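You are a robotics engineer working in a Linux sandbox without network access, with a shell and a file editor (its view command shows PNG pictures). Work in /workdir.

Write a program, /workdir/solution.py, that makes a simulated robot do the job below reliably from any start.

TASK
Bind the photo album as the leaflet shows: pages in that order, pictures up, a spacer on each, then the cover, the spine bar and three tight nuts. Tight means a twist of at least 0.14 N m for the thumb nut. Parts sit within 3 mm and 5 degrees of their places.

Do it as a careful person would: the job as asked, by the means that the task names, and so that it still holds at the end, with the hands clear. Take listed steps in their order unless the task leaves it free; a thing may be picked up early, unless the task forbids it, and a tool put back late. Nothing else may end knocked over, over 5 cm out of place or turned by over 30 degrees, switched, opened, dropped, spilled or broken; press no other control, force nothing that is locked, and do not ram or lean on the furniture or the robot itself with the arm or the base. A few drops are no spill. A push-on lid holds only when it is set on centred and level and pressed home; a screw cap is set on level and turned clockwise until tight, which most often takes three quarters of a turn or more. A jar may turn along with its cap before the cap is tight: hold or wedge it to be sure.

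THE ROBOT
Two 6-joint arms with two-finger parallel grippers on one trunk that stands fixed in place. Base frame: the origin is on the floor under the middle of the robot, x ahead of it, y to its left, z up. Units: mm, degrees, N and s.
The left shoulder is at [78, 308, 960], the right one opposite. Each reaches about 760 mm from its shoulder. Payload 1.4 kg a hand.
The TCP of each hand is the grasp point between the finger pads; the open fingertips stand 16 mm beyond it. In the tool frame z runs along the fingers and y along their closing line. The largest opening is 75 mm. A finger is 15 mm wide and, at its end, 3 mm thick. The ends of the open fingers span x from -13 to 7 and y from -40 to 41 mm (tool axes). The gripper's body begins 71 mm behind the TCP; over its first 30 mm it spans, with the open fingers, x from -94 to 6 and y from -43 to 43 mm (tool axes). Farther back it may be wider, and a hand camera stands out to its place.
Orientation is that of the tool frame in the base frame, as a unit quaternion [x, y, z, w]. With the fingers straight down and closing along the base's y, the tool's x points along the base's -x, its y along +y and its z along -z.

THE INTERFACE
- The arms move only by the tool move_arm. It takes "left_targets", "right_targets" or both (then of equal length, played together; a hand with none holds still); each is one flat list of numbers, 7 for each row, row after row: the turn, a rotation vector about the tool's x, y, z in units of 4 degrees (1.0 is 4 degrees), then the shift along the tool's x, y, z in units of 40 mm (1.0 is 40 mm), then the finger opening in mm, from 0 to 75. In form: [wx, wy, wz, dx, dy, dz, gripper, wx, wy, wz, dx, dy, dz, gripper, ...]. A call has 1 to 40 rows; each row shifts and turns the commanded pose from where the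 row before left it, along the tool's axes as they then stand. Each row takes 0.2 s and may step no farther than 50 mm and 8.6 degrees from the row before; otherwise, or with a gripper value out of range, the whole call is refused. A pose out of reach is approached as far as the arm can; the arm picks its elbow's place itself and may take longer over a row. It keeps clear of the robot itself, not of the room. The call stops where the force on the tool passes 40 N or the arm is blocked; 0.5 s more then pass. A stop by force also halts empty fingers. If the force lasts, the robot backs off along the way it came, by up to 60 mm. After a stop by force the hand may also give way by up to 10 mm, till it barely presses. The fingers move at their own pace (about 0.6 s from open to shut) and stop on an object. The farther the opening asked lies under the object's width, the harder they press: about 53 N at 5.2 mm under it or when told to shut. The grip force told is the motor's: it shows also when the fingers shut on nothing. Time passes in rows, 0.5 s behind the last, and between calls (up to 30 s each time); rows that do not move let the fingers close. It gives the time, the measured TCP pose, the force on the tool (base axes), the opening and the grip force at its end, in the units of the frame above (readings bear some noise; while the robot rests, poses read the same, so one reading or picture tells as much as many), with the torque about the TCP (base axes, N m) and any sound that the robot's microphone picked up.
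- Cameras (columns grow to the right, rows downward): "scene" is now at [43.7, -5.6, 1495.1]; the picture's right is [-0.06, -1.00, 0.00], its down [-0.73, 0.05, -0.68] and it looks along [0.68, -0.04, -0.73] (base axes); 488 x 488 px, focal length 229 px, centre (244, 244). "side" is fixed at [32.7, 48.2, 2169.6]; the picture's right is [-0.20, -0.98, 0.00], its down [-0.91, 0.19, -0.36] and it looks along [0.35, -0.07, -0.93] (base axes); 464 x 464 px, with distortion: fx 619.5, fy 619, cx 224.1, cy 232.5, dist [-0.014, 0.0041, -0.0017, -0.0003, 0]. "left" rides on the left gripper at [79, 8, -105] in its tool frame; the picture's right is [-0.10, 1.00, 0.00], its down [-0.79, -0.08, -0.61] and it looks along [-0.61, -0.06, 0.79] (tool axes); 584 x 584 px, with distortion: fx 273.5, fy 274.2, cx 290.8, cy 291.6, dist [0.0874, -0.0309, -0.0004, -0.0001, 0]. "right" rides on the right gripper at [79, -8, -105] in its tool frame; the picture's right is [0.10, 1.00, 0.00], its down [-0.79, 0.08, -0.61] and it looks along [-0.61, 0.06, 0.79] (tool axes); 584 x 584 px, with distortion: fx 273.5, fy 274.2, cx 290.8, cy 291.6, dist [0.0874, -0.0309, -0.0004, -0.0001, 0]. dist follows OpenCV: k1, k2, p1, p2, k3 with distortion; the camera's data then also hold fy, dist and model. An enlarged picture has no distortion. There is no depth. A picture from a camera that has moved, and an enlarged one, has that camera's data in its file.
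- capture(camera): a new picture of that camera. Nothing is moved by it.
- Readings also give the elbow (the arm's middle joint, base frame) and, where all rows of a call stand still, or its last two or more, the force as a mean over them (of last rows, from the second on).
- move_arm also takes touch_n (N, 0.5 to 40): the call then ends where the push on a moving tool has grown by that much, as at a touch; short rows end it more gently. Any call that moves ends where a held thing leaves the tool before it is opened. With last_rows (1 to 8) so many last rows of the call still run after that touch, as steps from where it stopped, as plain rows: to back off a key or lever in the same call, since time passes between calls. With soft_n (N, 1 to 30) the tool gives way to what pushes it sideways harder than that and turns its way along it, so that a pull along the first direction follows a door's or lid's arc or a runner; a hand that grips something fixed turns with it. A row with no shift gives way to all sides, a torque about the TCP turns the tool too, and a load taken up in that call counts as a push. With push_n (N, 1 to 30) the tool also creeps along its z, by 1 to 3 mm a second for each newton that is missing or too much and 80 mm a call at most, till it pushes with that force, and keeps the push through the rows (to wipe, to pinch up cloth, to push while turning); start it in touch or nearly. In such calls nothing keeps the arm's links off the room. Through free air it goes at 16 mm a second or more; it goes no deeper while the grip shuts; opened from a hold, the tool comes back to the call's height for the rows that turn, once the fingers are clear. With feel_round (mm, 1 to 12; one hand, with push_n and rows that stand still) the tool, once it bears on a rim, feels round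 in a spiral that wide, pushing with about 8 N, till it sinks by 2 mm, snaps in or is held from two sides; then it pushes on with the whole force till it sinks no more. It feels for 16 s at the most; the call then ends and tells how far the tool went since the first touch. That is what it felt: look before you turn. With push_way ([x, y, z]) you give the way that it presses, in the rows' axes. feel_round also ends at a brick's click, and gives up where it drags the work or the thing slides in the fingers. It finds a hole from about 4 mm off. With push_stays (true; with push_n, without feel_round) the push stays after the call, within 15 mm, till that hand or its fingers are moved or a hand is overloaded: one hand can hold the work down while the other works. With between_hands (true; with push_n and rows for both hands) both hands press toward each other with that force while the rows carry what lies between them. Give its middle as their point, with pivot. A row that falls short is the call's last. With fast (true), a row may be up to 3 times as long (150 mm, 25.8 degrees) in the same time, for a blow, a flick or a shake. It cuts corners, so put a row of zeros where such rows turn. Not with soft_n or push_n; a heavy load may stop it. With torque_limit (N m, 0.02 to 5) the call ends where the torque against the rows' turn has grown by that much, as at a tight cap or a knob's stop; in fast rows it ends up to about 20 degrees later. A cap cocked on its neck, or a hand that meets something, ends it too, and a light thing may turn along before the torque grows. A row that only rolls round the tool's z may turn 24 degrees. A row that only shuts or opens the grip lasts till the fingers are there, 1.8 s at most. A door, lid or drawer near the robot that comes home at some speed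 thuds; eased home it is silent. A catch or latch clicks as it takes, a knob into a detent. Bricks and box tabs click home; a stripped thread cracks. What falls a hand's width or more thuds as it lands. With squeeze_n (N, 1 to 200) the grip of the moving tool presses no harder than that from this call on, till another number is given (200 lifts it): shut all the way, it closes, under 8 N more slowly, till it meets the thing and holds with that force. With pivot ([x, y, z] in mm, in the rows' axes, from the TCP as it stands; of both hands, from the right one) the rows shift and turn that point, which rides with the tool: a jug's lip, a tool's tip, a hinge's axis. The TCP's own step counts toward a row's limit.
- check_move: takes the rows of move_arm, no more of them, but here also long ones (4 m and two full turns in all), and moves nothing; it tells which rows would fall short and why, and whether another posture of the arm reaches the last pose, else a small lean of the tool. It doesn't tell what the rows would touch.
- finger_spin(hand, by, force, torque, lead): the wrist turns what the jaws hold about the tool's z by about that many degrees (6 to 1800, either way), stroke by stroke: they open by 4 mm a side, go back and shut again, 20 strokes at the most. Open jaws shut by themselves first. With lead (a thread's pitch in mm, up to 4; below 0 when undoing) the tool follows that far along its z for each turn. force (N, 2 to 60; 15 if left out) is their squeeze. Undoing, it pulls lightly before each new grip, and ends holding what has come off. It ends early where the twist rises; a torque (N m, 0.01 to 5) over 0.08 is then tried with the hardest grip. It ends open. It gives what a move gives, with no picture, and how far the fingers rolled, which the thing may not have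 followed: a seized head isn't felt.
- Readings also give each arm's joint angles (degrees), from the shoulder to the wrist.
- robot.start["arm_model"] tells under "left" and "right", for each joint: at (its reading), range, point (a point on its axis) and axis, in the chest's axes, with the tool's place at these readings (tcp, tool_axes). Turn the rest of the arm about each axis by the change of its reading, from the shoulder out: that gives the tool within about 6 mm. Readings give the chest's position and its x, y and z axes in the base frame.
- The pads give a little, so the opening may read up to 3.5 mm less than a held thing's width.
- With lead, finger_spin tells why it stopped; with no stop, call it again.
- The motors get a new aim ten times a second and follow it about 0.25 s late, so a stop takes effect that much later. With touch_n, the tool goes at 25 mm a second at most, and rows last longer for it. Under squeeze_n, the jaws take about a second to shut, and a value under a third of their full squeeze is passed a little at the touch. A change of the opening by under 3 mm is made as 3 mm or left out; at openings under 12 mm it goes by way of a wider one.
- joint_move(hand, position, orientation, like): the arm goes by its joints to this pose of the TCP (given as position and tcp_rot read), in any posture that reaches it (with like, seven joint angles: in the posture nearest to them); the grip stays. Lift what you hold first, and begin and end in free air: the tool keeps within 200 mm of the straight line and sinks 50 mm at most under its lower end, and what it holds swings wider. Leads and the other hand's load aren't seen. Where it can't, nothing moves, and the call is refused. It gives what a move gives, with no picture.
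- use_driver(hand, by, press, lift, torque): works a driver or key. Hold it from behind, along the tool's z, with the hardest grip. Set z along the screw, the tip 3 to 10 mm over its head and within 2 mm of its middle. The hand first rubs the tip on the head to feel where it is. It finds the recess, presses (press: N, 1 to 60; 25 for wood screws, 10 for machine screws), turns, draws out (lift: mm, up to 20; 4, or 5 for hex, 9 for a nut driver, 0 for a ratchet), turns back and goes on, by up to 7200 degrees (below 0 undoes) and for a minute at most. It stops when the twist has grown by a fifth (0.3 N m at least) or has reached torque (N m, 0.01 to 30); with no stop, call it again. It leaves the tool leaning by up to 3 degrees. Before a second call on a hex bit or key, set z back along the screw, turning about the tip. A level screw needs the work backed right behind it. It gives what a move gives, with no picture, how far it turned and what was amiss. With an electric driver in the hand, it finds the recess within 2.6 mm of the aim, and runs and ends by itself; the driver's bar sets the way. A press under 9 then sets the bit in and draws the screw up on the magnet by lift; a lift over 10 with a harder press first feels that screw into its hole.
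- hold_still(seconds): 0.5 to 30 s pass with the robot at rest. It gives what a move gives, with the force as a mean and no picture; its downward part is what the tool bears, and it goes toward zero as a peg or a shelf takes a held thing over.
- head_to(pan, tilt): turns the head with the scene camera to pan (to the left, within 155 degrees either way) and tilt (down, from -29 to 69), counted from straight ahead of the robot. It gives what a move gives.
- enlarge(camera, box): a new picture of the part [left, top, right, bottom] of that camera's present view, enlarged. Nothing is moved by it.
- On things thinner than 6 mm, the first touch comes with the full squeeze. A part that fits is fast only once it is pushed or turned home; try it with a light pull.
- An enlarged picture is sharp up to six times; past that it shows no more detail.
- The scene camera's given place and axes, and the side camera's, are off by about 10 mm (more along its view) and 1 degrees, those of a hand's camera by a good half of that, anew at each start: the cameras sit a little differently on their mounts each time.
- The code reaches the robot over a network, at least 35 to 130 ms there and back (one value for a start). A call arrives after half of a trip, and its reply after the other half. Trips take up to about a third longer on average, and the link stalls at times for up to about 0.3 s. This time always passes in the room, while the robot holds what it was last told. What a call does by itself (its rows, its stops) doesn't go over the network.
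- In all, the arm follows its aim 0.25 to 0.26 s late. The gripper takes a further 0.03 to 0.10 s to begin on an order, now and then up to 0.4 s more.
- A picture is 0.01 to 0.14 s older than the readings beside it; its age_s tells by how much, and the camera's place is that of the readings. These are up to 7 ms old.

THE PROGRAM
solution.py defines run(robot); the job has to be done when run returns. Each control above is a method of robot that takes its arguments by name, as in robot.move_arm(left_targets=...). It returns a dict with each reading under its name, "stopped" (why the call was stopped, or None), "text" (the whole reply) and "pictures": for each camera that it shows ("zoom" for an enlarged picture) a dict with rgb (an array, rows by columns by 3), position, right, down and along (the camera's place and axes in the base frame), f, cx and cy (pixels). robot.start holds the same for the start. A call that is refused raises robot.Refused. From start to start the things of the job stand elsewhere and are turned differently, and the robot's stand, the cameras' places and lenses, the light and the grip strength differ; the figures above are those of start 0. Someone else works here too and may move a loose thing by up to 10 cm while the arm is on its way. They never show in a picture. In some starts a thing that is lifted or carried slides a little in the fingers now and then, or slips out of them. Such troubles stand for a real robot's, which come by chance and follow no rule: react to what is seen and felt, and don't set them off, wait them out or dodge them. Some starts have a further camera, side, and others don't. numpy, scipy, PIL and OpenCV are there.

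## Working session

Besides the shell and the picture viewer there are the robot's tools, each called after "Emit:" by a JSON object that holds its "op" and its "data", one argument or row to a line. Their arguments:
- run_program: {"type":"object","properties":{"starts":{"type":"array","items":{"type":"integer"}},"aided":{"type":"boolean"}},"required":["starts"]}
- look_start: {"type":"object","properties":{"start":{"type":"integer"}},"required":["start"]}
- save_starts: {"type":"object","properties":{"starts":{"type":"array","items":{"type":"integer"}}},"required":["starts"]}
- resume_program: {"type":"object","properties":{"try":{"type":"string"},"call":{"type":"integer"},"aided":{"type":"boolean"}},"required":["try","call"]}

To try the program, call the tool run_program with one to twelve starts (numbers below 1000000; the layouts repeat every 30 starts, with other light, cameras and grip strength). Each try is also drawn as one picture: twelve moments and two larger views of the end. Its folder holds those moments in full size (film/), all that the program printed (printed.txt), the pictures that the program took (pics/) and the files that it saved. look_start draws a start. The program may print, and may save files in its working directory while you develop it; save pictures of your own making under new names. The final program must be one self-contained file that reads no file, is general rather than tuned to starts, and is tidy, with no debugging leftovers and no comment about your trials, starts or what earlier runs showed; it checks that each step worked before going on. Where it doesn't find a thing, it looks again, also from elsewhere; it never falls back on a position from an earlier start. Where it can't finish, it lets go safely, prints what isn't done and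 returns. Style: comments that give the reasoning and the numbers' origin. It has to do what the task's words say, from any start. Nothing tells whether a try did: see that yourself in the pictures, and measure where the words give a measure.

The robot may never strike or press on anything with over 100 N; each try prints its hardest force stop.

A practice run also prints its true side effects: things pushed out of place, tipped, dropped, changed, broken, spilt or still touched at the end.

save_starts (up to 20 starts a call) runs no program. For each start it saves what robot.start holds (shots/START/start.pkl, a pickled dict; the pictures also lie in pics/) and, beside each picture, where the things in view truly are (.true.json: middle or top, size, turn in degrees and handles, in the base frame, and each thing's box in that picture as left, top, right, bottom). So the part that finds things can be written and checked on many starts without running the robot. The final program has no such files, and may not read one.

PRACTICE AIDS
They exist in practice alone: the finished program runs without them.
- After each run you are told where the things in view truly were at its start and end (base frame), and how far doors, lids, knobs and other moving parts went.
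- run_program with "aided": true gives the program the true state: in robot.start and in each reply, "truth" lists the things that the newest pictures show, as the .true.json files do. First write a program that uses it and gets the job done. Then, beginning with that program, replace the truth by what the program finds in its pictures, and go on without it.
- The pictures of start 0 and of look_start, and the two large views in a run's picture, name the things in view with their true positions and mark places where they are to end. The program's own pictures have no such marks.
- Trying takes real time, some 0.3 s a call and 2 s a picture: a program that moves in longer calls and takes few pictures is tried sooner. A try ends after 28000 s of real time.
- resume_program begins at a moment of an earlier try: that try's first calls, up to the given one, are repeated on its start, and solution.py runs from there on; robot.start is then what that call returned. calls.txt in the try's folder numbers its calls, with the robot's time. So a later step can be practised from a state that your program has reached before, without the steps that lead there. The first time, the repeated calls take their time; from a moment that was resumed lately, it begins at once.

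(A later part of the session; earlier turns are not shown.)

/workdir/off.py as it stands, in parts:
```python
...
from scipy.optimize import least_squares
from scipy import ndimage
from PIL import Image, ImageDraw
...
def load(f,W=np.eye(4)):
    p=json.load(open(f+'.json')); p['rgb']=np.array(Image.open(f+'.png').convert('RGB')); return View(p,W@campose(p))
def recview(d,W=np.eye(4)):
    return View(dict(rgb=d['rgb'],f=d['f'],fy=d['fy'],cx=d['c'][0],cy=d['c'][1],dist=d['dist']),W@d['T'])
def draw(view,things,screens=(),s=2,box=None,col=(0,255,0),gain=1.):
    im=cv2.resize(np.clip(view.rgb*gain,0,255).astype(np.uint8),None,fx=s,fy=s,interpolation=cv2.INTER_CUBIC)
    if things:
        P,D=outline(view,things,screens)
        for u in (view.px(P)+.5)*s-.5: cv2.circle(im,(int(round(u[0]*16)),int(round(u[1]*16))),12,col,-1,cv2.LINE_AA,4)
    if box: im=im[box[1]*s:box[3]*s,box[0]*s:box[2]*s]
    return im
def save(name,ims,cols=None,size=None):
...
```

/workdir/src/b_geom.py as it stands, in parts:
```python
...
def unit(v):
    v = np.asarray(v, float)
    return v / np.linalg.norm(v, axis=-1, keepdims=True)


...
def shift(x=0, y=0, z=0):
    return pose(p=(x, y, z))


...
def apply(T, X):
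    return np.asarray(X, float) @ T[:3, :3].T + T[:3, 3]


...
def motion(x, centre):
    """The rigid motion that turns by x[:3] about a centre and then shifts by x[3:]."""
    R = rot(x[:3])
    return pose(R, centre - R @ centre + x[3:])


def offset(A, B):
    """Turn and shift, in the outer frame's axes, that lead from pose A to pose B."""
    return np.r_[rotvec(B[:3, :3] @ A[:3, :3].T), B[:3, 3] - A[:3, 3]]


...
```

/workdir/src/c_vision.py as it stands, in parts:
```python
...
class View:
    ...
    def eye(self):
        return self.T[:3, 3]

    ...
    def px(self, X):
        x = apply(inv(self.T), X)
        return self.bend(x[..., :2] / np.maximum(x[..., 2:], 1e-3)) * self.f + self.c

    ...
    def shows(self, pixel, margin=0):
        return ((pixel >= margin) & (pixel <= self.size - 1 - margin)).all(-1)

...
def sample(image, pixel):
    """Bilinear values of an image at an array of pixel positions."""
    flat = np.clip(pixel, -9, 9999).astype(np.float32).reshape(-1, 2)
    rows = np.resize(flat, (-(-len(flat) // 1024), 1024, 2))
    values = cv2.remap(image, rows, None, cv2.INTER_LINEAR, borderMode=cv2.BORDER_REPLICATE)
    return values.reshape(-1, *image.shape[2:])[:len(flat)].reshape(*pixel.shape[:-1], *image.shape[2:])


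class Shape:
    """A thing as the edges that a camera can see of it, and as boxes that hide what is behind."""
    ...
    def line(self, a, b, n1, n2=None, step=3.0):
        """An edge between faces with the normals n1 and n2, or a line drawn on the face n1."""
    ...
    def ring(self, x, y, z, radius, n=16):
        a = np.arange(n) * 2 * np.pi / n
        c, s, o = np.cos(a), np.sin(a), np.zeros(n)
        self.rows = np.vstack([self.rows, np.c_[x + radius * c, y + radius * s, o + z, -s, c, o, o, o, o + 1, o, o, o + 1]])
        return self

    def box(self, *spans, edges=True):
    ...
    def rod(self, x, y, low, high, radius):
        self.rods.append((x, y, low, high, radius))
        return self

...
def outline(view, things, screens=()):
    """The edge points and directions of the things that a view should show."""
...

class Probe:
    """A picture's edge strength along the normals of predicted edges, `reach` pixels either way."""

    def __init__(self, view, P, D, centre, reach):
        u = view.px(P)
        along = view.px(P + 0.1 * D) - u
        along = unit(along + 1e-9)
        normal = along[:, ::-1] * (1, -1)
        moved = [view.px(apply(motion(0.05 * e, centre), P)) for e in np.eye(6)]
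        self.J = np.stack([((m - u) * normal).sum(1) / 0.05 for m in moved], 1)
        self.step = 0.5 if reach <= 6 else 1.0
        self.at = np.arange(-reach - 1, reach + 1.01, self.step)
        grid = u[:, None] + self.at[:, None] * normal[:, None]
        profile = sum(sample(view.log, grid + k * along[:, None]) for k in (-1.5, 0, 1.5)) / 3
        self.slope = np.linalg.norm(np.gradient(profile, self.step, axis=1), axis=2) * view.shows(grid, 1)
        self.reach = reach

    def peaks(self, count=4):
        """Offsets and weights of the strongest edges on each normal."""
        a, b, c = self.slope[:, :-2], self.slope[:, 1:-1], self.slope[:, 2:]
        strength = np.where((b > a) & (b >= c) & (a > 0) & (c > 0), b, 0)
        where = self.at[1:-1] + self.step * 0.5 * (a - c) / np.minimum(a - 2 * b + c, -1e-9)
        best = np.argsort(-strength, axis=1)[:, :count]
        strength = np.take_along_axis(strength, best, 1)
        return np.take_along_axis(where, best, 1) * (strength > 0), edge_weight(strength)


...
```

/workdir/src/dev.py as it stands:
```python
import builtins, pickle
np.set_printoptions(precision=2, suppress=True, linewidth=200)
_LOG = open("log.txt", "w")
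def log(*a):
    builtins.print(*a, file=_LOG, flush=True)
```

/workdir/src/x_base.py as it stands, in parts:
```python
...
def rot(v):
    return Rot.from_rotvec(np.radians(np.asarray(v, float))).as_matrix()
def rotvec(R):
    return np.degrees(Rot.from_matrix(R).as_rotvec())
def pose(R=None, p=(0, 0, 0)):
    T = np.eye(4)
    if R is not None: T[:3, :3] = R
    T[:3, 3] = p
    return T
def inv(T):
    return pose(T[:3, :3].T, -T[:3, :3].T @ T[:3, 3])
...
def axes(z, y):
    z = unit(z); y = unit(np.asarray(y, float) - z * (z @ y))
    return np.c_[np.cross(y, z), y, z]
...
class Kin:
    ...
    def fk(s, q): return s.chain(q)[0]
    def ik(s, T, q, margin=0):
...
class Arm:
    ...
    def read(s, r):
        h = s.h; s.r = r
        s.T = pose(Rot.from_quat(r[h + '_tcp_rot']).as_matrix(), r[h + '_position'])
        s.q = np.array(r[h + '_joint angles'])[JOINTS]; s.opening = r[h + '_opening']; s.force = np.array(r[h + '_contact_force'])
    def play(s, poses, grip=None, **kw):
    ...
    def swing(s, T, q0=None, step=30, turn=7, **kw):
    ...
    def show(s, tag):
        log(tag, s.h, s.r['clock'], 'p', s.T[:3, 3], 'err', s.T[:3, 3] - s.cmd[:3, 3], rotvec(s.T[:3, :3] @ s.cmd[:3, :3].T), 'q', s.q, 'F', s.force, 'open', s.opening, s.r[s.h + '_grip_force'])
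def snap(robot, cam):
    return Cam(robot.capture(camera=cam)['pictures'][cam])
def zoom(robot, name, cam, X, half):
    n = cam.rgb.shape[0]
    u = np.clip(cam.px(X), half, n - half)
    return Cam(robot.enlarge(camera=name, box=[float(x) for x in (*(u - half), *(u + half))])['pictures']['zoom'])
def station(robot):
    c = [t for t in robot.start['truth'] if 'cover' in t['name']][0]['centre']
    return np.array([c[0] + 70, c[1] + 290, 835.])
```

View /workdir/v/m.png

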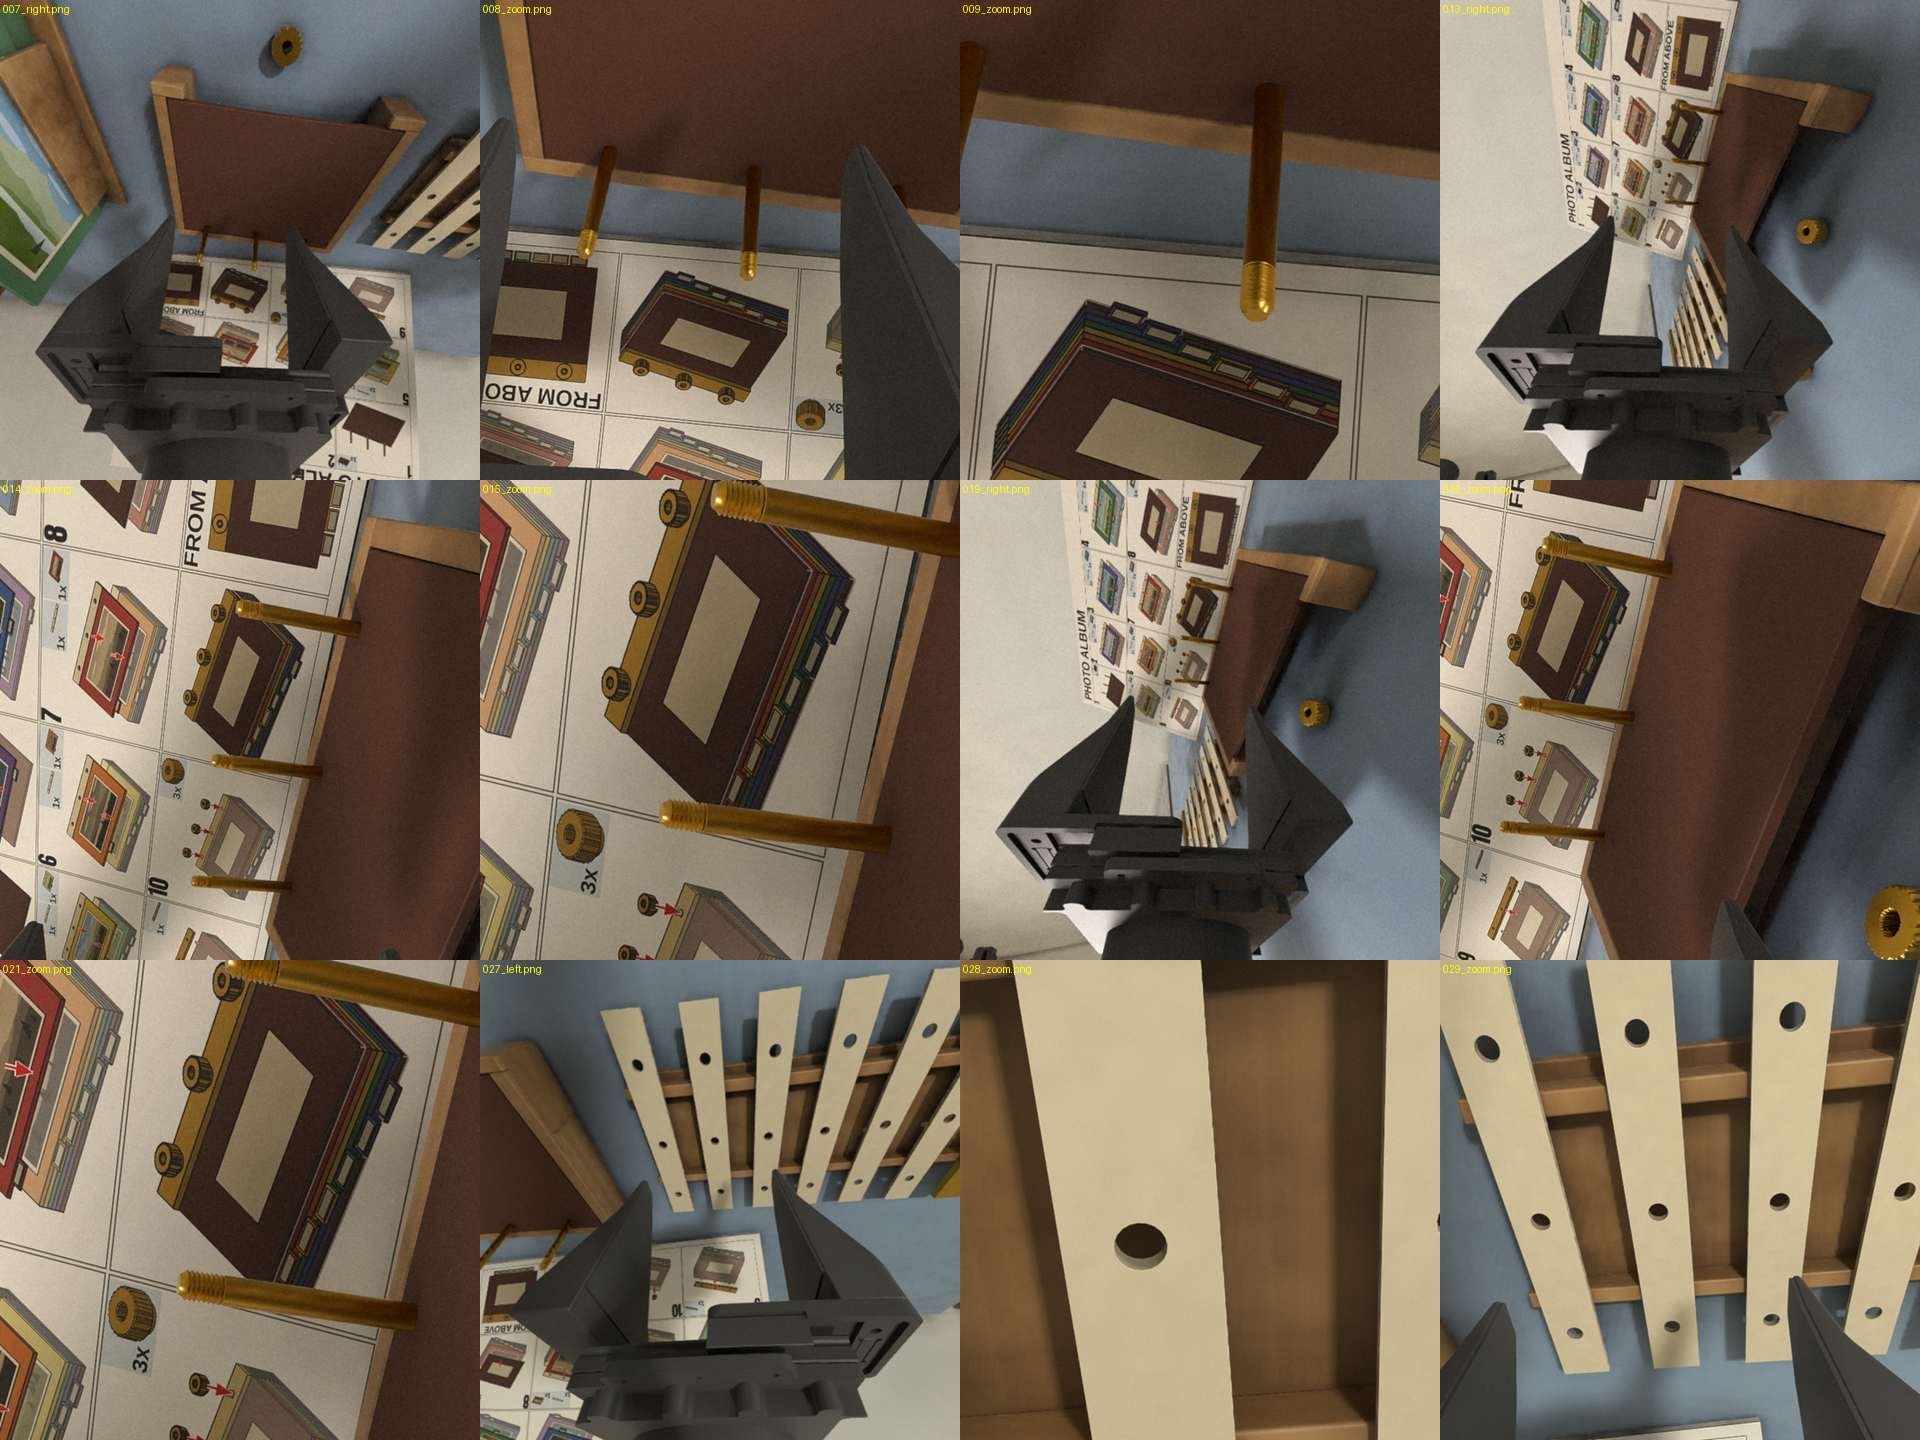

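```bash
cd /workdir && python - <<'E'
s=open('src/c_vision.py').read()
i=s.index('class Probe:')
s=s[:i]+'''def probe(view, P, D, centre, spread):
    """Looks for edges along the normals of the predicted ones, as far as the pose is uncertain.

    Gives, for each point, how it moves along its normal with the six numbers of a motion about
    `centre`, and the offsets and weights of the edges found. The unit is the error to be expected
    of one edge point: 0.6 pixels for the picture and 0.15 mm for the model."""
    u = view.px(P)
    along = unit(view.px(P + 0.1 * D) - u + 1e-9)
    normal = along[:, ::-1] * (1, -1)
    J = np.stack([((view.px(apply(motion(0.05 * e, centre), P)) - u) * normal).sum(1) / 0.05 for e in np.eye(6)], 1)
    reach = int(np.clip(2.5 * np.percentile(np.linalg.norm(J @ spread, axis=1), 75) + 3, 4, 70))
    step = 0.5 if reach <= 10 else 1.0
    at = np.arange(-reach - 1, reach + 1.01, step)
    grid = u[:, None] + at[:, None] * normal[:, None]
    profile = sum(sample(view.log, grid + k * along[:, None]) for k in (-1.5, 0, 1.5)) / 3
    slope = np.linalg.norm(np.gradient(profile, step, axis=1), axis=2) * view.shows(grid, 1)
    a, b, c = slope[:, :-2], slope[:, 1:-1], slope[:, 2:]
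    peak = np.where((b > a) & (b >= c) & (a > 0) & (c > 0), b, 0)
    where = at[1:-1] + step * 0.5 * (a - c) / np.minimum(a - 2 * b + c, -1e-9)
    best = np.argsort(-peak, axis=1)[:, :8]
    # Grain gives slopes of about 0.02 a pixel, a clear edge 0.1 and more.
    peak = np.maximum(np.take_along_axis(peak, best, 1) - 0.025, 0)
    where = np.take_along_axis(where, best, 1) * (peak > 0)
    error = np.hypot(0.6, 0.15 * view.f[0] / np.linalg.norm(P - view.eye, axis=1))[:, None]
    return J / error, where / error, peak / (peak + 0.05)


def settle(J, where, weight, x, pull, widths):
    """Draws the motion x to the edges near it, with a kernel that narrows; pull(x) is the prior."""
    for width in widths:
        near = weight * np.exp(-0.5 * ((where - (J @ x)[:, None]) / width) ** 2)
        share = near * weight
        share /= share.sum(1, keepdims=True) + 1e-9
        trust = near.max(1)
        # Neighbouring points err together: about eight of them count as one measurement.
        H = (J.T * trust) @ J / (8 * width ** 2)
        x = np.linalg.solve(H + pull[0], (J.T * trust) @ (share * where).sum(1) / (8 * width ** 2) + pull[0] @ pull[1])
    return x, trust, H


class Fit(NamedTuple):
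    move: np.ndarray      # the rigid motion that brings the things onto their edges
    quality: float        # the share of the predicted edge points that were found, 0 to 1
    qualities: list       # the same for each view
    info: np.ndarray      # the inverse covariance of the motion's six numbers


def align(views, things, centre, degrees, mm, screens=(), rounds=1):
    """Moves things, as one rigid body, onto the edges in the views.

    Their pose is thought to be right within about `degrees` (about `centre`) and `mm`."""
    sigma = np.r_[np.broadcast_to(degrees, 3), np.broadcast_to(mm, 3)]
    prior = np.diag(sigma ** -2.0)
    random = np.random.default_rng(0)
    move, centre = np.eye(4), np.asarray(centre, float)
    for scale in [0.6 ** k for k in range(rounds)] + [0.15, 0]:
        moved, middle = [(shape, move @ T) for shape, T in things], apply(move, centre)
        outlines = [outline(view, moved, screens) for view in views]
        probes = [probe(view, P, D, middle, np.diag(scale * sigma)) for view, (P, D) in zip(views, outlines) if len(P)]
        if sum(len(P) for P, _ in outlines) < 12:
            return Fit(move, 0.0, [0.0] * len(views), np.zeros((6, 6)))
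        J, where, weight = map(np.vstack, zip(*probes))
        pull = prior, offset(move @ shift(*centre), shift(*centre))
        width = max(np.median(np.linalg.norm(J * scale * sigma, axis=1)) / 4, 1.5)
        starts = [np.zeros(6)]
        if scale > 0.15:
            # Repeated edges make false minima: try many motions and follow up the best of them.
            trials = random.normal(size=(3000, 6)) * scale * sigma
            some = random.permutation(len(J))[:300]
            grid = np.arange(-40, 41) * width / 2
            table = (weight[some, :, None] * np.exp(-0.5 * ((where[some, :, None] - grid) / width) ** 2)).max(1)
            cell = np.clip(np.rint(trials @ J[some].T * 2 / width).astype(int) + 40, 0, 80)
            starts += list(trials[np.argsort(-table[np.arange(len(some)), cell].sum(1))[:24]])
        widths = np.r_[np.geomspace(width, 1.0, 10), 1.0, 1.0]
        x, trust, H = max((settle(J, where, weight, x, pull, widths) for x in starts),
                          key=lambda r: r[1].sum() - 2 * (r[0] - pull[1]) @ prior @ (r[0] - pull[1]))
        move = motion(x, middle) @ move
    parts = np.split(trust, np.cumsum([len(P) for P, _ in outlines])[:-1])
    return Fit(move, trust.mean(), [p.sum() / max(len(p), 12) for p in parts], H)


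def locate(views, things, centre, degrees, mm, screens=(), rounds=1):
    """The reverse of align: corrects the pose of the one camera that took the views."""
    fit = align(views, things, centre, degrees, mm, screens, rounds)
    for view in views:
        view.T = inv(fit.move) @ view.T
    return fit


def level_map(view, z, low, high, pitch):
    """The picture redrawn as a map of the level z; rows run along x and columns along y."""
    x, y = (np.arange(a, b, pitch) for a, b in zip(low, high))
    X = np.stack([*np.meshgrid(x, y, indexing='ij'), np.full((len(x), len(y)), z)], -1)
    u = view.px(X)
    return sample(view.rgb, u).astype(np.float32), view.shows(u) & ((X - view.eye) @ view.T[:3, 2] > 20)


'''
open('src/c_vision.py','w').write(s)
E
sed -i 's/^from scipy import ndimage/from scipy import ndimage\nfrom typing import NamedTuple/' off.py
cat > src/d_things.py <<'E'
# ---------------------------------------------------------------- the things
# Each thing's frame has its origin in its middle hole (the jig's: at its middle post), on the
# face that is up in the finished album, with x toward the spine. The jig's frame is the world.

UP = np.array([0.0, 0.0, 1.0])
POSTS = (-58.0, 0.0, 58.0)
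TIP = 50.0
TABLE = -40.0

def jig_shape(d=None):
    d = d or {}
    rear, side, front, leg, legy, post = (d.get(k, v) for k, v in dict(rear=20.5, side=94.4, front=-130.7, leg=-140, legy=73, post=2.6).items())
    irear, iside = d.get('irear', 11.3), d.get('iside', 85.4)
    shape = Shape().box((front, rear), (-side, side), (-6, 0), edges=False).box((-100, rear), (-side, side), (TABLE, 0), edges=False)
    X, Y = np.eye(3)[:2]
    shape.line((rear, -side, 0), (rear, side, 0), UP, X)
    shape.line((irear, -iside, 0), (irear, iside, 0), UP)
    shape.line((front, -legy, 0), (front, legy, 0), UP, -X)
    for s in (-1, 1):
        shape.box((leg, -100), sorted((s * legy, s * side)), (TABLE, -1), edges=False)
        shape.line((front, s * side, 0), (rear, s * side, 0), UP, s * Y)
        shape.line((front, s * iside, 0), (irear, s * iside, 0), UP)
        shape.line((leg, s * side, TABLE), (rear, s * side, TABLE), s * Y)
        shape.line((rear, s * side, TABLE), (rear, s * side, 0), s * Y, X)
        shape.line((leg, s * side, TABLE), (leg, s * side, -2), s * Y, -X)
        shape.line((leg, s * legy, TABLE), (leg, s * side, TABLE), -X)
    for y in POSTS:
        shape.rod(0, y, 0, TIP - 2.5, post)
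    return shape

def strip_shape(t):
    shape = Shape().box((-11, 11), (-85, 85), (-t, 0))
    for y in POSTS:
        shape.ring(0, y, 0, 3.0)
    return shape

JIG, SPACER, BAR = jig_shape(), strip_shape(3), strip_shape(6)
E
cat > t.py <<'E'
exec(open('off.py').read())
ims=[]
for s in range(10):
    r=pickle.load(open(f'runs/008_start{s}/rec.pkl','rb'))
    W=inv(shift(*(r['S']-(0,0,50))))
    v=recview(r['jig'],W); t=time.time()
    fit=locate([v],[(JIG,np.eye(4))],(-60,0,0),1,(15,15,8),rounds=2)
    print(s,round(time.time()-t,2),round(fit.quality,2),offset(shift(-60),fit.move@shift(-60)), np.sqrt(np.diag(np.linalg.inv(fit.info))))
    if s<4: ims.append(draw(v,[(JIG,np.eye(4))]))
save('m',ims,2)
E
python t.py
```

```text
0 0.13 0.67 [ 0.18 -0.11 -0.91 12.37 -5.97 -6.92] [0.18 0.15 0.1  0.44 0.08 0.61]
1 0.13 0.66 [-0.65 -0.05  0.3   0.71 -8.38 -3.29] [0.19 0.16 0.09 0.33 0.08 0.58]
2 0.13 0.66 [ 0.08  0.06 -0.71  2.56 -8.54  1.32] [0.19 0.16 0.09 0.33 0.07 0.57]
3 0.12 0.69 [ 0.83  0.02 -0.17 -4.16 13.05  2.37] [0.18 0.16 0.09 0.34 0.09 0.6 ]
4 0.14 0.69 [ 0.13 -0.37 -0.39 -1.06 -7.71 12.38] [0.18 0.16 0.09 0.32 0.07 0.55]
5 0.12 0.67 [  0.09   0.89   0.27 -12.2    3.73   5.85] [0.18 0.15 0.09 0.43 0.08 0.61]
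6 0.13 0.68 [ -0.66   1.01   0.12   1.48 -16.27  -9.93] [0.19 0.15 0.09 0.37 0.07 0.58]
7 0.12 0.69 [ 0.77  0.39  0.32 -1.5  17.73 17.83] [0.18 0.15 0.09 0.37 0.07 0.56]
8 0.13 0.67 [ -0.75   0.58   0.18   6.69 -11.61 -13.95] [0.19 0.16 0.09 0.33 0.07 0.58]
9 0.12 0.61 [ 0.3   0.41 -0.4   0.45 -2.85 -7.75] [0.19 0.16 0.1  0.4  0.08 0.63]
```

View /workdir/v/m.png

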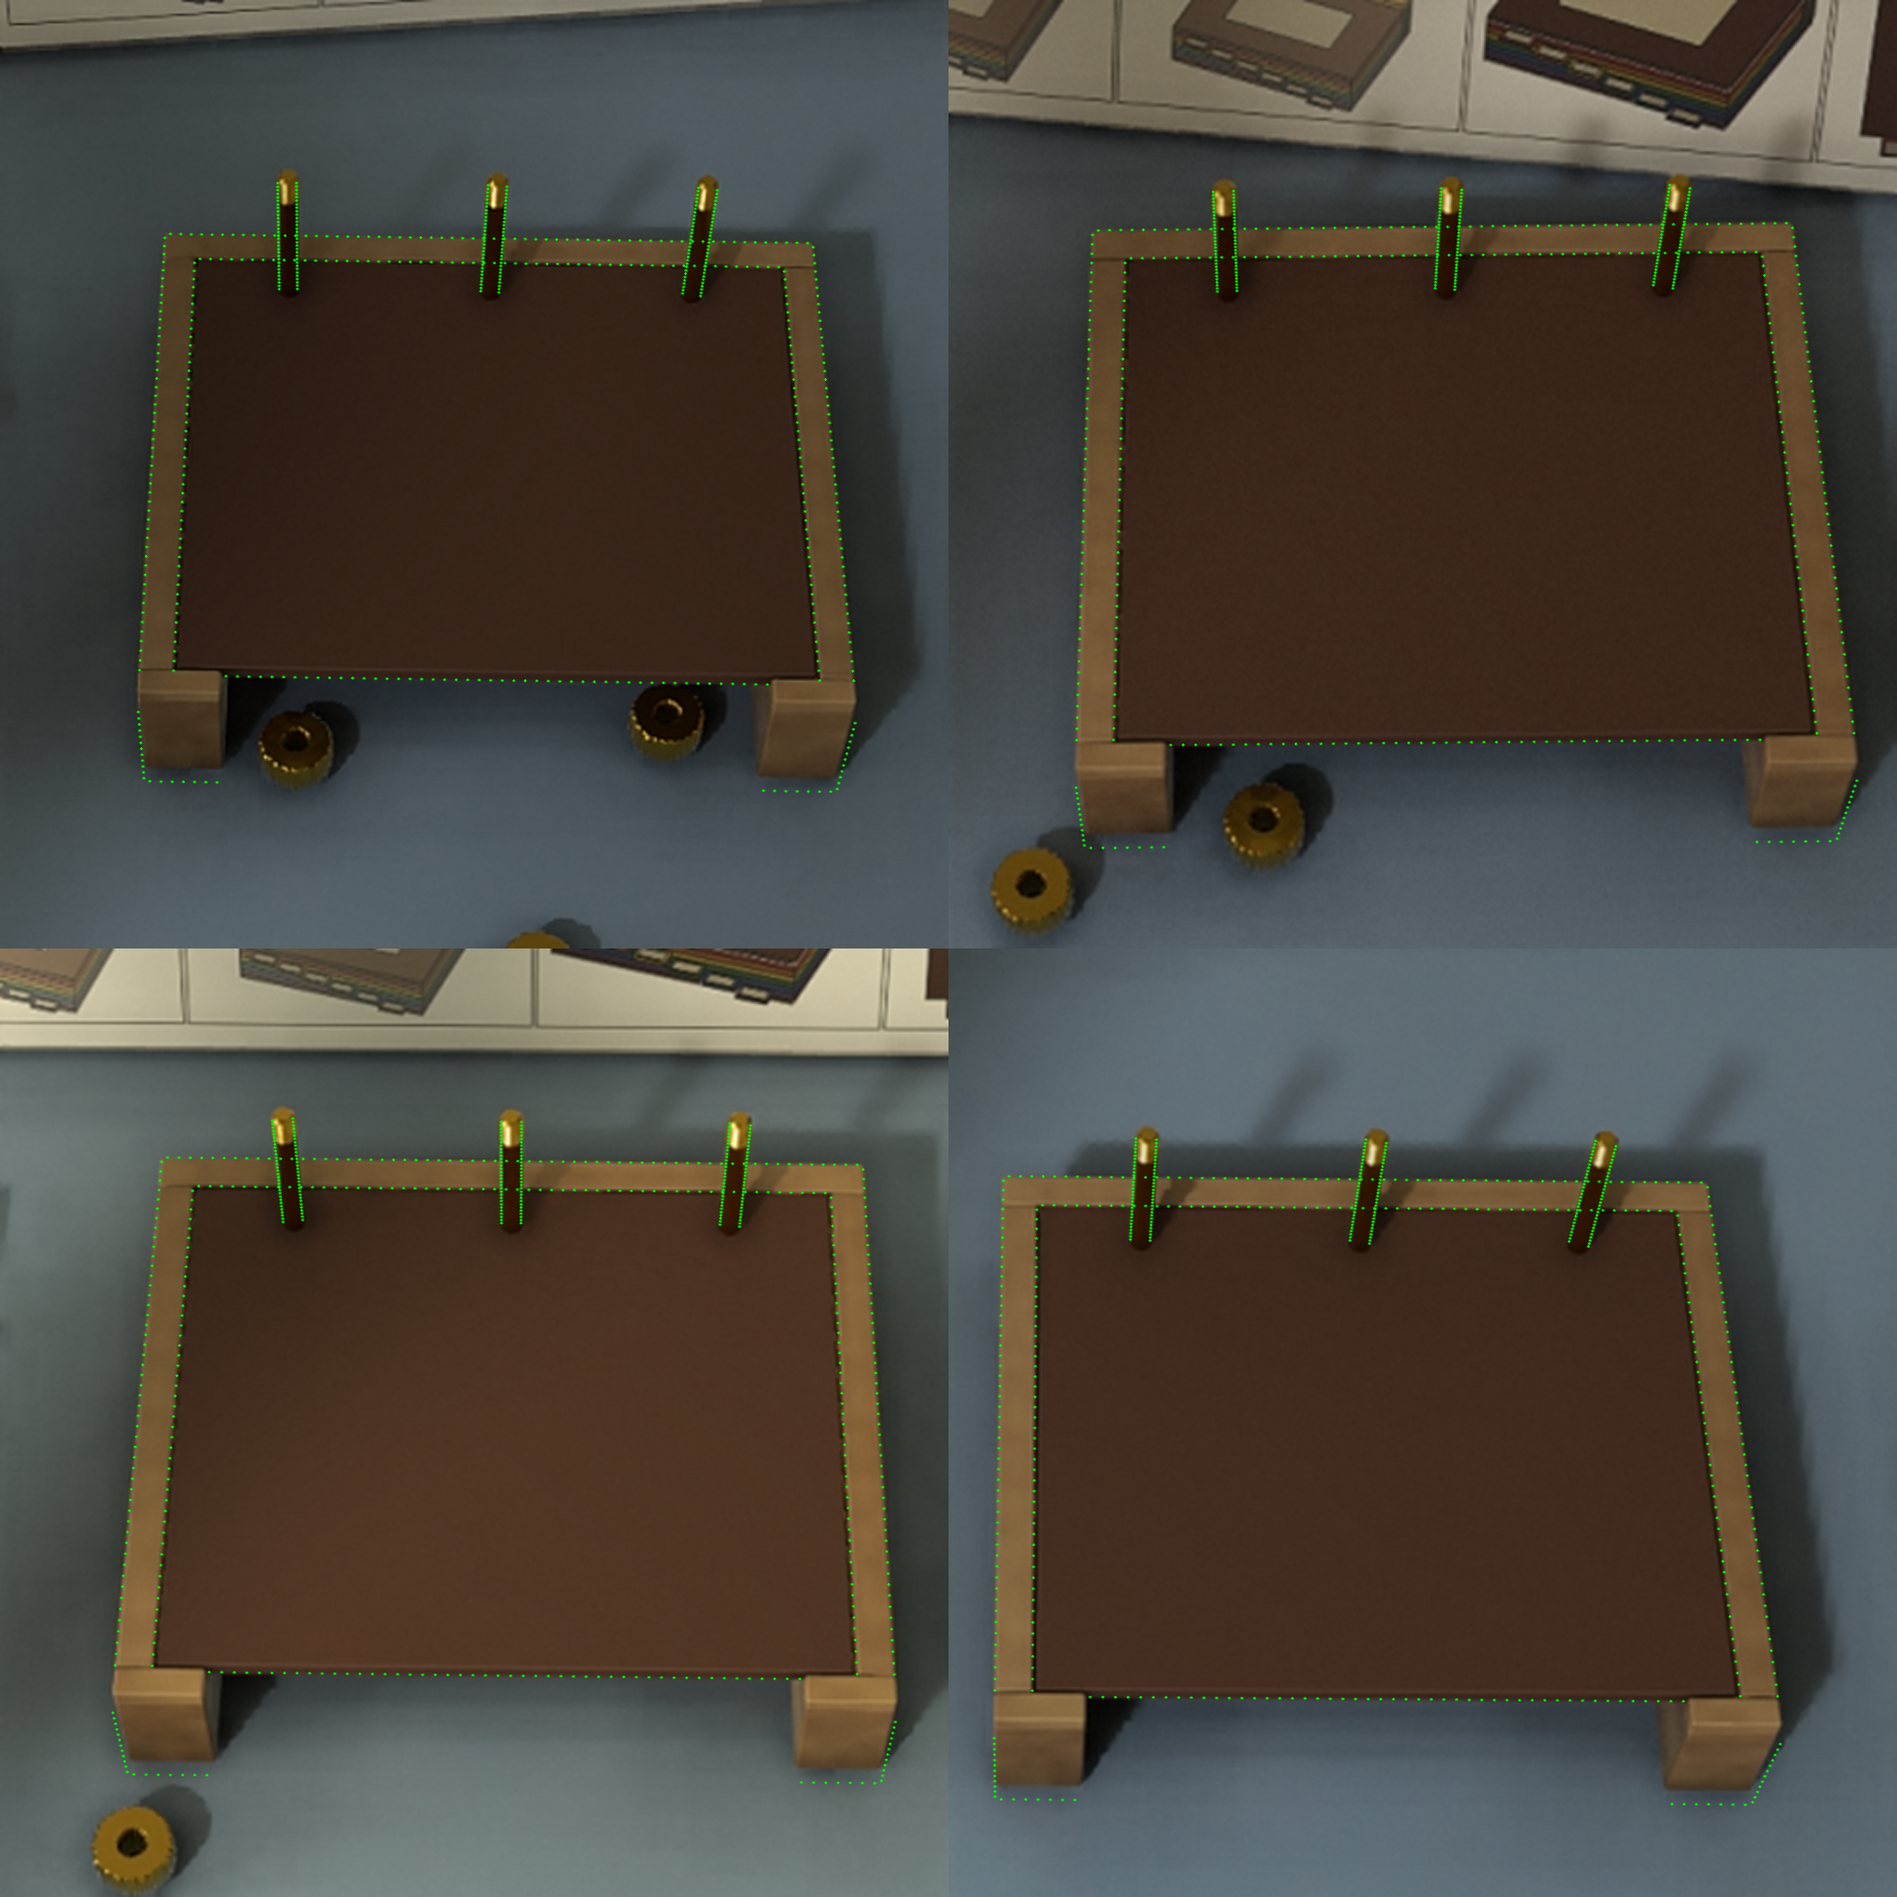

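```bash
cd /workdir && cat > t.py <<'E'
import pickle
exec(open('src/x_base.py').read())
np.set_printoptions(precision=2, suppress=True, linewidth=200)
for s in range(6):
    r=pickle.load(open(f'runs/008_start{s}/rec.pkl','rb'))
    for h,k in (('left','lstrip'),('right','rpage')):
        K=Kin(r['model'][h],np.array([0,0,960.])); d=r[k]; F=K.fk(d['q'])
        M=inv(d['hand'])@d['T']
        print(s,h,d['q'],F[:3,3]-d['hand'][:3,3],rotvec(F[:3,:3]@d['hand'][:3,:3].T),'mount',M[:3,3],rotvec(M[:3,:3]), d['f'],d['c'],d['dist'])
E
python t.py
```

```text
0 left [ 19.1  26.8 107.3  12.1 100.6  15.7] [ 0.31 -0.14  0.21] [-0.01 -0.06 -0.05] mount [  79.59    8.28 -105.16] [-28.39 -31.46  91.78] 273.5 [290.8 291.6] [ 0.09 -0.03 -0.   -0.    0.  ]
0 right [ 0.4 31.6 66.6 72.  90.   0.1] [-0.22 -0.19 -0.28] [ 0.05  0.08 -0.05] mount [  78.4    -7.38 -104.48] [-30.6  -27.72  81.09] 273.5 [290.8 291.6] [ 0.09 -0.03 -0.   -0.    0.  ]
1 left [ 25.9  10.2 131.    6.6 104.3  21.7] [-0.16  0.6  -0.29] [0.13 0.1  0.12] mount [  79.32    6.83 -104.84] [-28.5  -31.42  91.75] 273.5 [290.8 291.6] [ 0.09 -0.03 -0.   -0.    0.  ]
1 right [ 0.6  8.6 97.4 64.2 90.   0.8] [0.39 0.07 0.07] [ 0.   -0.05  0.03] mount [  79.57   -6.76 -104.21] [-30.68 -27.84  80.95] 273.5 [290.8 291.6] [ 0.09 -0.03 -0.   -0.    0.  ]
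2 left [ 16.5   6.  136.1   3.9  99.1  13.6] [-0.25  0.2  -0.12] [0.03 0.11 0.14] mount [  78.82    7.81 -105.24] [-28.5  -31.26  91.75] 273.5 [290.8 291.6] [ 0.09 -0.03 -0.   -0.    0.  ]
2 right [ 9.3  9.4 96.8 63.8 91.5  9.4] [-0.17 -0.5   0.01] [-0.07 -0.02 -0.11] mount [  78.91   -7.89 -104.39] [-30.73 -27.75  81.05] 273.5 [290.8 291.6] [ 0.09 -0.03 -0.   -0.    0.  ]
3 left [ 33.4  14.7 124.7  10.  108.2  28.2] [ 0.42 -0.46  0.33] [-0.03 -0.12 -0.07] mount [  78.8     8.38 -104.71] [-28.52 -31.3   91.83] 273.5 [290.8 291.6] [ 0.09 -0.03 -0.   -0.    0.  ]
3 right [-7.9  9.3 96.7 64.1 88.8 -7.6] [ 0.06  0.08 -0.39] [0.08 0.01 0.05] mount [  78.66   -8.14 -104.39] [-30.71 -27.56  81.06] 273.5 [290.8 291.6] [ 0.09 -0.03 -0.   -0.    0.  ]
4 left [ 25.6  10.3 131.1   6.1 104.2  21.2] [0.1  0.08 0.28] [-0.08  0.01  0.09] mount [  79.46    7.3  -105.03] [-28.35 -31.32  91.68] 273.5 [290.8 291.6] [ 0.09 -0.03 -0.   -0.    0.  ]
4 right [ 0.7  8.5 97.5 63.8 90.   0.5] [ 0.1  -0.36 -0.21] [-0.    0.02 -0.03] mount [  79.78   -7.55 -105.02] [-30.51 -27.72  81.06] 273.5 [290.8 291.6] [ 0.09 -0.03 -0.   -0.    0.  ]
5 left [  5.   23.2 113.9   7.8  92.7   3.7] [-0.01 -0.33 -0.12] [ 0.05 -0.02  0.05] mount [  79.2     6.99 -104.73] [-28.58 -31.25  91.72] 273.5 [290.8 291.6] [ 0.09 -0.03 -0.   -0.    0.  ]
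5 right [13.7 35.8 59.7 74.6 92.2 13.5] [-0.11 -0.35 -0.03] [-0.03 -0.05  0.01] mount [  80.07   -7.31 -104.79] [-30.6  -27.68  81.01] 273.5 [290.8 291.6] [ 0.09 -0.03 -0.   -0.    0.  ]
```

```bash
cd /workdir && cat > src/x1.py <<'E'
def run(robot):
    L, R = Arm(robot, 'left'), Arm(robot, 'right')
    S = station(robot) + (4, 0, -5); log(S)
    rec = {'S': S, 'truth': robot.start['truth'], 'model': robot.start['arm_model'], 'shots': [], 'steps': []}
    def keep(k, c, A=None):
        rec['shots'].append(dict(tag=k, rgb=c.rgb, f=c.f, fy=c.fy, c=c.c, dist=c.dist, T=c.T, side=None if A is None else A.h, hand=None if A is None else A.T, cmd=None if A is None else A.cmd, q=None if A is None else A.q, opening=None if A is None else A.opening)); return c
    D = axes([0, 0, -1], [0, 1, 0])
    park = {A.h: pose(D, (230, s * 490, 1010)) for A, s in ((L, 1), (R, -1))}
    for A in (L, R): A.line(park[A.h])
    robot.head_to(pan=0, tilt=55)
    c = keep('scene', snap(robot, 'scene'))
    for i, y in enumerate((-340, 40, 420)):
        keep(f'tile{i}', zoom(robot, 'scene', c, (430, y, 750), c.f * .3))
    keep('jig', zoom(robot, 'scene', c, S + (-60, 0, -45), c.f * .15))
    rng = np.random.default_rng(int(S[0] + S[1]))
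    hull = np.array([[0, 40, 16], [0, -40, 16], [-94, 70, -55], [-94, -70, -55], [6, 70, -55], [6, -70, -55], [110, 40, -100], [110, -40, -100], [-90, 45, -200], [-90, -45, -200], [10, 45, -200], [10, -45, -200]])
    for A, s in ((L, 1), (R, -1)):
        n = 0
        while n < 16:
            p = S + (rng.uniform(-260, 0), s * rng.uniform(-40, 200), rng.uniform(30, 130))
            z = unit(S + (-50, 0, -40) + rng.normal(size=3) * 15 - p)
            Rm = axes(z, [0, 1, 0]) @ rot([0, 0, rng.uniform(-110, 110)])
            Rm = Rm @ rot([0, -8, 0])
            T = pose(Rm, p)
            H = apply(T, hull)
            if H[:, 2].min() < 860 or (H[H[:, 1] < S[1] - 150, 2] < 935).any(): continue
            q, e = A.kin.ik(T, [0, 30, 90, 30, 90, 0], 6)
            if e > .5: continue
            qa = A.q.copy(); ok = True
            for t in np.linspace(0, 1, 12):
                H = apply(A.kin.fk(qa + (q - qa) * t), hull)
                if H[:, 2].min() < 850 or (H[H[:, 1] < S[1] - 150, 2] < 925).any() or H[:, 0].max() > S[0] + 50: ok = False
            if not ok: continue
            A.swing(T, q, grip=[75, 50, 25, 0][n % 4] if n >= 12 else 75); A.play([A.cmd])
            A.show('view')
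            c = keep('full', snap(robot, A.h), A)
            keep('zoom', zoom(robot, A.h, c, S + (-40, 0, -40), 130), A)
            if n >= 12:
                keep('fing', zoom(robot, A.h, c, apply(A.T, (0, 0, 0)), 110), A)
                cs = keep('scene', snap(robot, 'scene'))
                keep('shand', zoom(robot, 'scene', cs, apply(A.T, (0, 0, -70)), 50))
            n += 1
        A.swing(pose(rot([0, -35, 0]) @ D, S + (-150, s * 60, 100)), grip=75)
        T0 = A.cmd.copy()
        for k in range(50):
            amp = [1, 2, 4, 8, .5][k // 10]
            A.play([pose(T0[:3, :3] @ rot(rng.normal(size=3) * amp * .25), T0[:3, 3] + rng.normal(size=3) * amp)])
            rec['steps'].append(dict(side=A.h, cmd=A.cmd, hand=A.T, q=A.q, F=A.force, t=A.r['clock']))
        A.swing(park[A.h])
    pickle.dump(rec, open('rec.pkl', 'wb'))
E
cat src/x_base.py src/dev.py src/x1.py > solution.py
```

```text
(no output)
```

Emit:
{"op": "run_program", "data": {
  "starts": [1,6,17],
  "aided": true
}}

```text
start 1: the program crashed; ended at 217 s after 245 calls; force stops 0; side effects: none; picture: runs/009_start1/film.png
truly, at the start (base frame, mm): purple album page middle [420.0, -295.0, 824.0], turned 90.0 degrees; spacer strip middle [430.0, 123.0, 756.0], turned -90.0 degrees; blue album page middle [420.0, -397.0, 824.0], turned 90.0 degrees; spacer strip middle [430.0, 167.0, 756.0], turned -90.0 degrees; green album page middle [420.0, -227.0, 824.0], turned 90.0 degrees; spacer strip middle [430.0, 211.0, 756.0], turned -90.0 degrees; yellow album page middle [420.0, -363.0, 824.0], turned 90.0 degrees; spacer strip middle [430.0, 255.0, 756.0], turned -90.0 degrees; orange album page middle [420.0, -431.0, 824.0], turned 90.0 degrees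; spacer strip middle [430.0, 299.0, 756.0], turned -90.0 degrees; red album page middle [420.0, -261.0, 824.0], turned 90.0 degrees; spacer strip middle [430.0, 343.0, 756.0], turned -90.0 degrees; album front cover middle [420.0, -330.0, 818.0], turned 90.0 degrees; spine bar middle [430.0, 387.0, 758.0], turned -90.0 degrees; thumb nut middle [338.0, 67.0, 747.0], turned -88.0 degrees; thumb nut middle [355.0, 10.0, 747.0], turned -175.0 degrees
truly, at the end (base frame, mm): purple album page middle [420.0, -295.0, 824.0], turned 90.0 degrees; spacer strip middle [430.0, 123.0, 756.0], turned -90.0 degrees; blue album page middle [420.0, -397.0, 824.0], turned 90.0 degrees; spacer strip middle [430.0, 167.0, 756.0], turned -90.0 degrees; green album page middle [420.0, -227.0, 824.0], turned 90.0 degrees; spacer strip middle [430.0, 211.0, 756.0], turned -90.0 degrees; yellow album page middle [420.0, -363.0, 824.0], turned 90.0 degrees; spacer strip middle [430.0, 255.0, 756.0], turned -90.0 degrees; orange album page middle [420.0, -431.0, 824.0], turned 90.0 degrees; spacer strip middle [430.0, 299.0, 756.0], turned -90.0 degrees; red album page middle [420.0, -261.0, 824.0], turned 90.0 degrees; spacer strip middle [430.0, 343.0, 756.0], turned -90.0 degrees; album front cover middle [420.0, -330.0, 818.0], turned 90.0 degrees; spine bar middle [430.0, 387.0, 758.0], turned -90.0 degrees; thumb nut middle [338.0, 67.0, 747.0], turned -88.0 degrees; thumb nut middle [355.0, 10.0, 747.0], turned -175.0 degrees
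Traceback (most recent call last):
  File "solution.py", line 162, in run
    A.play([pose(T0[:3, :3] @ rot(rng.normal(size=3) * amp * .25), T0[:3, 3] + rng.normal(size=3) * amp)])
    ~~~~~~^^^^^^^^^^^^^^^^^^^^^^^^^^^^^^^^^^^^^^^^^^^^^^^^^^^^^^^^^^^^^^^^^^^^^^^^^^^^^^^^^^^^^^^^^^^^^^^^
  File "solution.py", line 83, in play
    s.read(s.robot.move_arm(**{s.h + '_targets': [float(x) for x in rows]}, **kw))
           ~~~~~~~~~~~~~~~~^^^^^^^^^^^^^^^^^^^^^^^^^^^^^^^^^^^^^^^^^^^^^^^^^^^^^^
Refused: row 1 steps farther than a row can; nothing moved

start 6: the program ran to its end; ended at 241 s after 264 calls; force stops 0; side effects: none; picture: runs/009_start6/film.png
truly, at the start (base frame, mm): purple album page middle [470.0, -245.0, 824.0], turned 90.0 degrees; spacer strip middle [480.0, 173.0, 756.0], turned -90.0 degrees; blue album page middle [470.0, -347.0, 824.0], turned 90.0 degrees; spacer strip middle [480.0, 217.0, 756.0], turned -90.0 degrees; green album page middle [470.0, -177.0, 824.0], turned 90.0 degrees; spacer strip middle [480.0, 261.0, 756.0], turned -90.0 degrees; yellow album page middle [470.0, -313.0, 824.0], turned 90.0 degrees; spacer strip middle [480.0, 305.0, 756.0], turned -90.0 degrees; orange album page middle [470.0, -381.0, 824.0], turned 90.0 degrees; spacer strip middle [480.0, 349.0, 756.0], turned -90.0 degrees; red album page middle [470.0, -211.0, 824.0], turned 90.0 degrees; spacer strip middle [480.0, 393.0, 756.0], turned -90.0 degrees; album front cover middle [470.0, -280.0, 818.0], turned 90.0 degrees; spine bar middle [480.0, 437.0, 758.0], turned -90.0 degrees; thumb nut middle [328.0, 101.0, 747.0], turned 76.0 degrees; thumb nut middle [384.0, 3.0, 747.0], turned 29.0 degrees
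truly, at the end (base frame, mm): purple album page middle [470.0, -245.0, 824.0], turned 90.0 degrees; spacer strip middle [480.0, 173.0, 756.0], turned -90.0 degrees; blue album page middle [470.0, -347.0, 824.0], turned 90.0 degrees; spacer strip middle [480.0, 217.0, 756.0], turned -90.0 degrees; green album page middle [470.0, -177.0, 824.0], turned 90.0 degrees; spacer strip middle [480.0, 261.0, 756.0], turned -90.0 degrees; yellow album page middle [470.0, -313.0, 824.0], turned 90.0 degrees; spacer strip middle [480.0, 305.0, 756.0], turned -90.0 degrees; orange album page middle [470.0, -381.0, 824.0], turned 90.0 degrees; spacer strip middle [480.0, 349.0, 756.0], turned -90.0 degrees; red album page middle [470.0, -211.0, 824.0], turned 90.0 degrees; spacer strip middle [480.0, 393.0, 756.0], turned -90.0 degrees; album front cover middle [470.0, -280.0, 818.0], turned 90.0 degrees; spine bar middle [480.0, 437.0, 758.0], turned -90.0 degrees; thumb nut middle [328.0, 101.0, 747.0], turned 76.0 degrees; thumb nut middle [384.0, 3.0, 747.0], turned 29.0 degrees

start 17: the program ran to its end; ended at 223 s after 264 calls; force stops 0; side effects: none; picture: runs/009_start17/film.png
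truly, at the start (base frame, mm): purple album page middle [520.0, -245.0, 824.0], turned 90.0 degrees; spacer strip middle [530.0, 173.0, 756.0], turned -90.0 degrees; blue album page middle [520.0, -347.0, 824.0], turned 90.0 degrees; spacer strip middle [530.0, 217.0, 756.0], turned -90.0 degrees; green album page middle [520.0, -177.0, 824.0], turned 90.0 degrees; spacer strip middle [530.0, 261.0, 756.0], turned -90.0 degrees; yellow album page middle [520.0, -313.0, 824.0], turned 90.0 degrees; spacer strip middle [530.0, 305.0, 756.0], turned -90.0 degrees; orange album page middle [520.0, -381.0, 824.0], turned 90.0 degrees; spacer strip middle [530.0, 349.0, 756.0], turned -90.0 degrees; red album page middle [520.0, -211.0, 824.0], turned 90.0 degrees; spacer strip middle [530.0, 393.0, 756.0], turned -90.0 degrees; album front cover middle [520.0, -280.0, 818.0], turned 90.0 degrees; spine bar middle [530.0, 437.0, 758.0], turned -90.0 degrees; thumb nut middle [356.0, 139.0, 747.0], turned -63.0 degrees; thumb nut middle [401.0, 293.0, 747.0], turned 179.0 degrees
truly, at the end (base frame, mm): purple album page middle [520.0, -245.0, 824.0], turned 90.0 degrees; spacer strip middle [530.0, 173.0, 756.0], turned -90.0 degrees; blue album page middle [520.0, -347.0, 824.0], turned 90.0 degrees; spacer strip middle [530.0, 217.0, 756.0], turned -90.0 degrees; green album page middle [520.0, -177.0, 824.0], turned 90.0 degrees; spacer strip middle [530.0, 261.0, 756.0], turned -90.0 degrees; yellow album page middle [520.0, -313.0, 824.0], turned 90.0 degrees; spacer strip middle [530.0, 305.0, 756.0], turned -90.0 degrees; orange album page middle [520.0, -381.0, 824.0], turned 90.0 degrees; spacer strip middle [530.0, 349.0, 756.0], turned -90.0 degrees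; red album page middle [520.0, -211.0, 824.0], turned 90.0 degrees; spacer strip middle [530.0, 393.0, 756.0], turned -90.0 degrees; album front cover middle [520.0, -280.0, 818.0], turned 90.0 degrees; spine bar middle [530.0, 437.0, 758.0], turned -90.0 degrees; thumb nut middle [356.0, 139.0, 747.0], turned -63.0 degrees; thumb nut middle [401.0, 293.0, 747.0], turned 179.0 degrees
```

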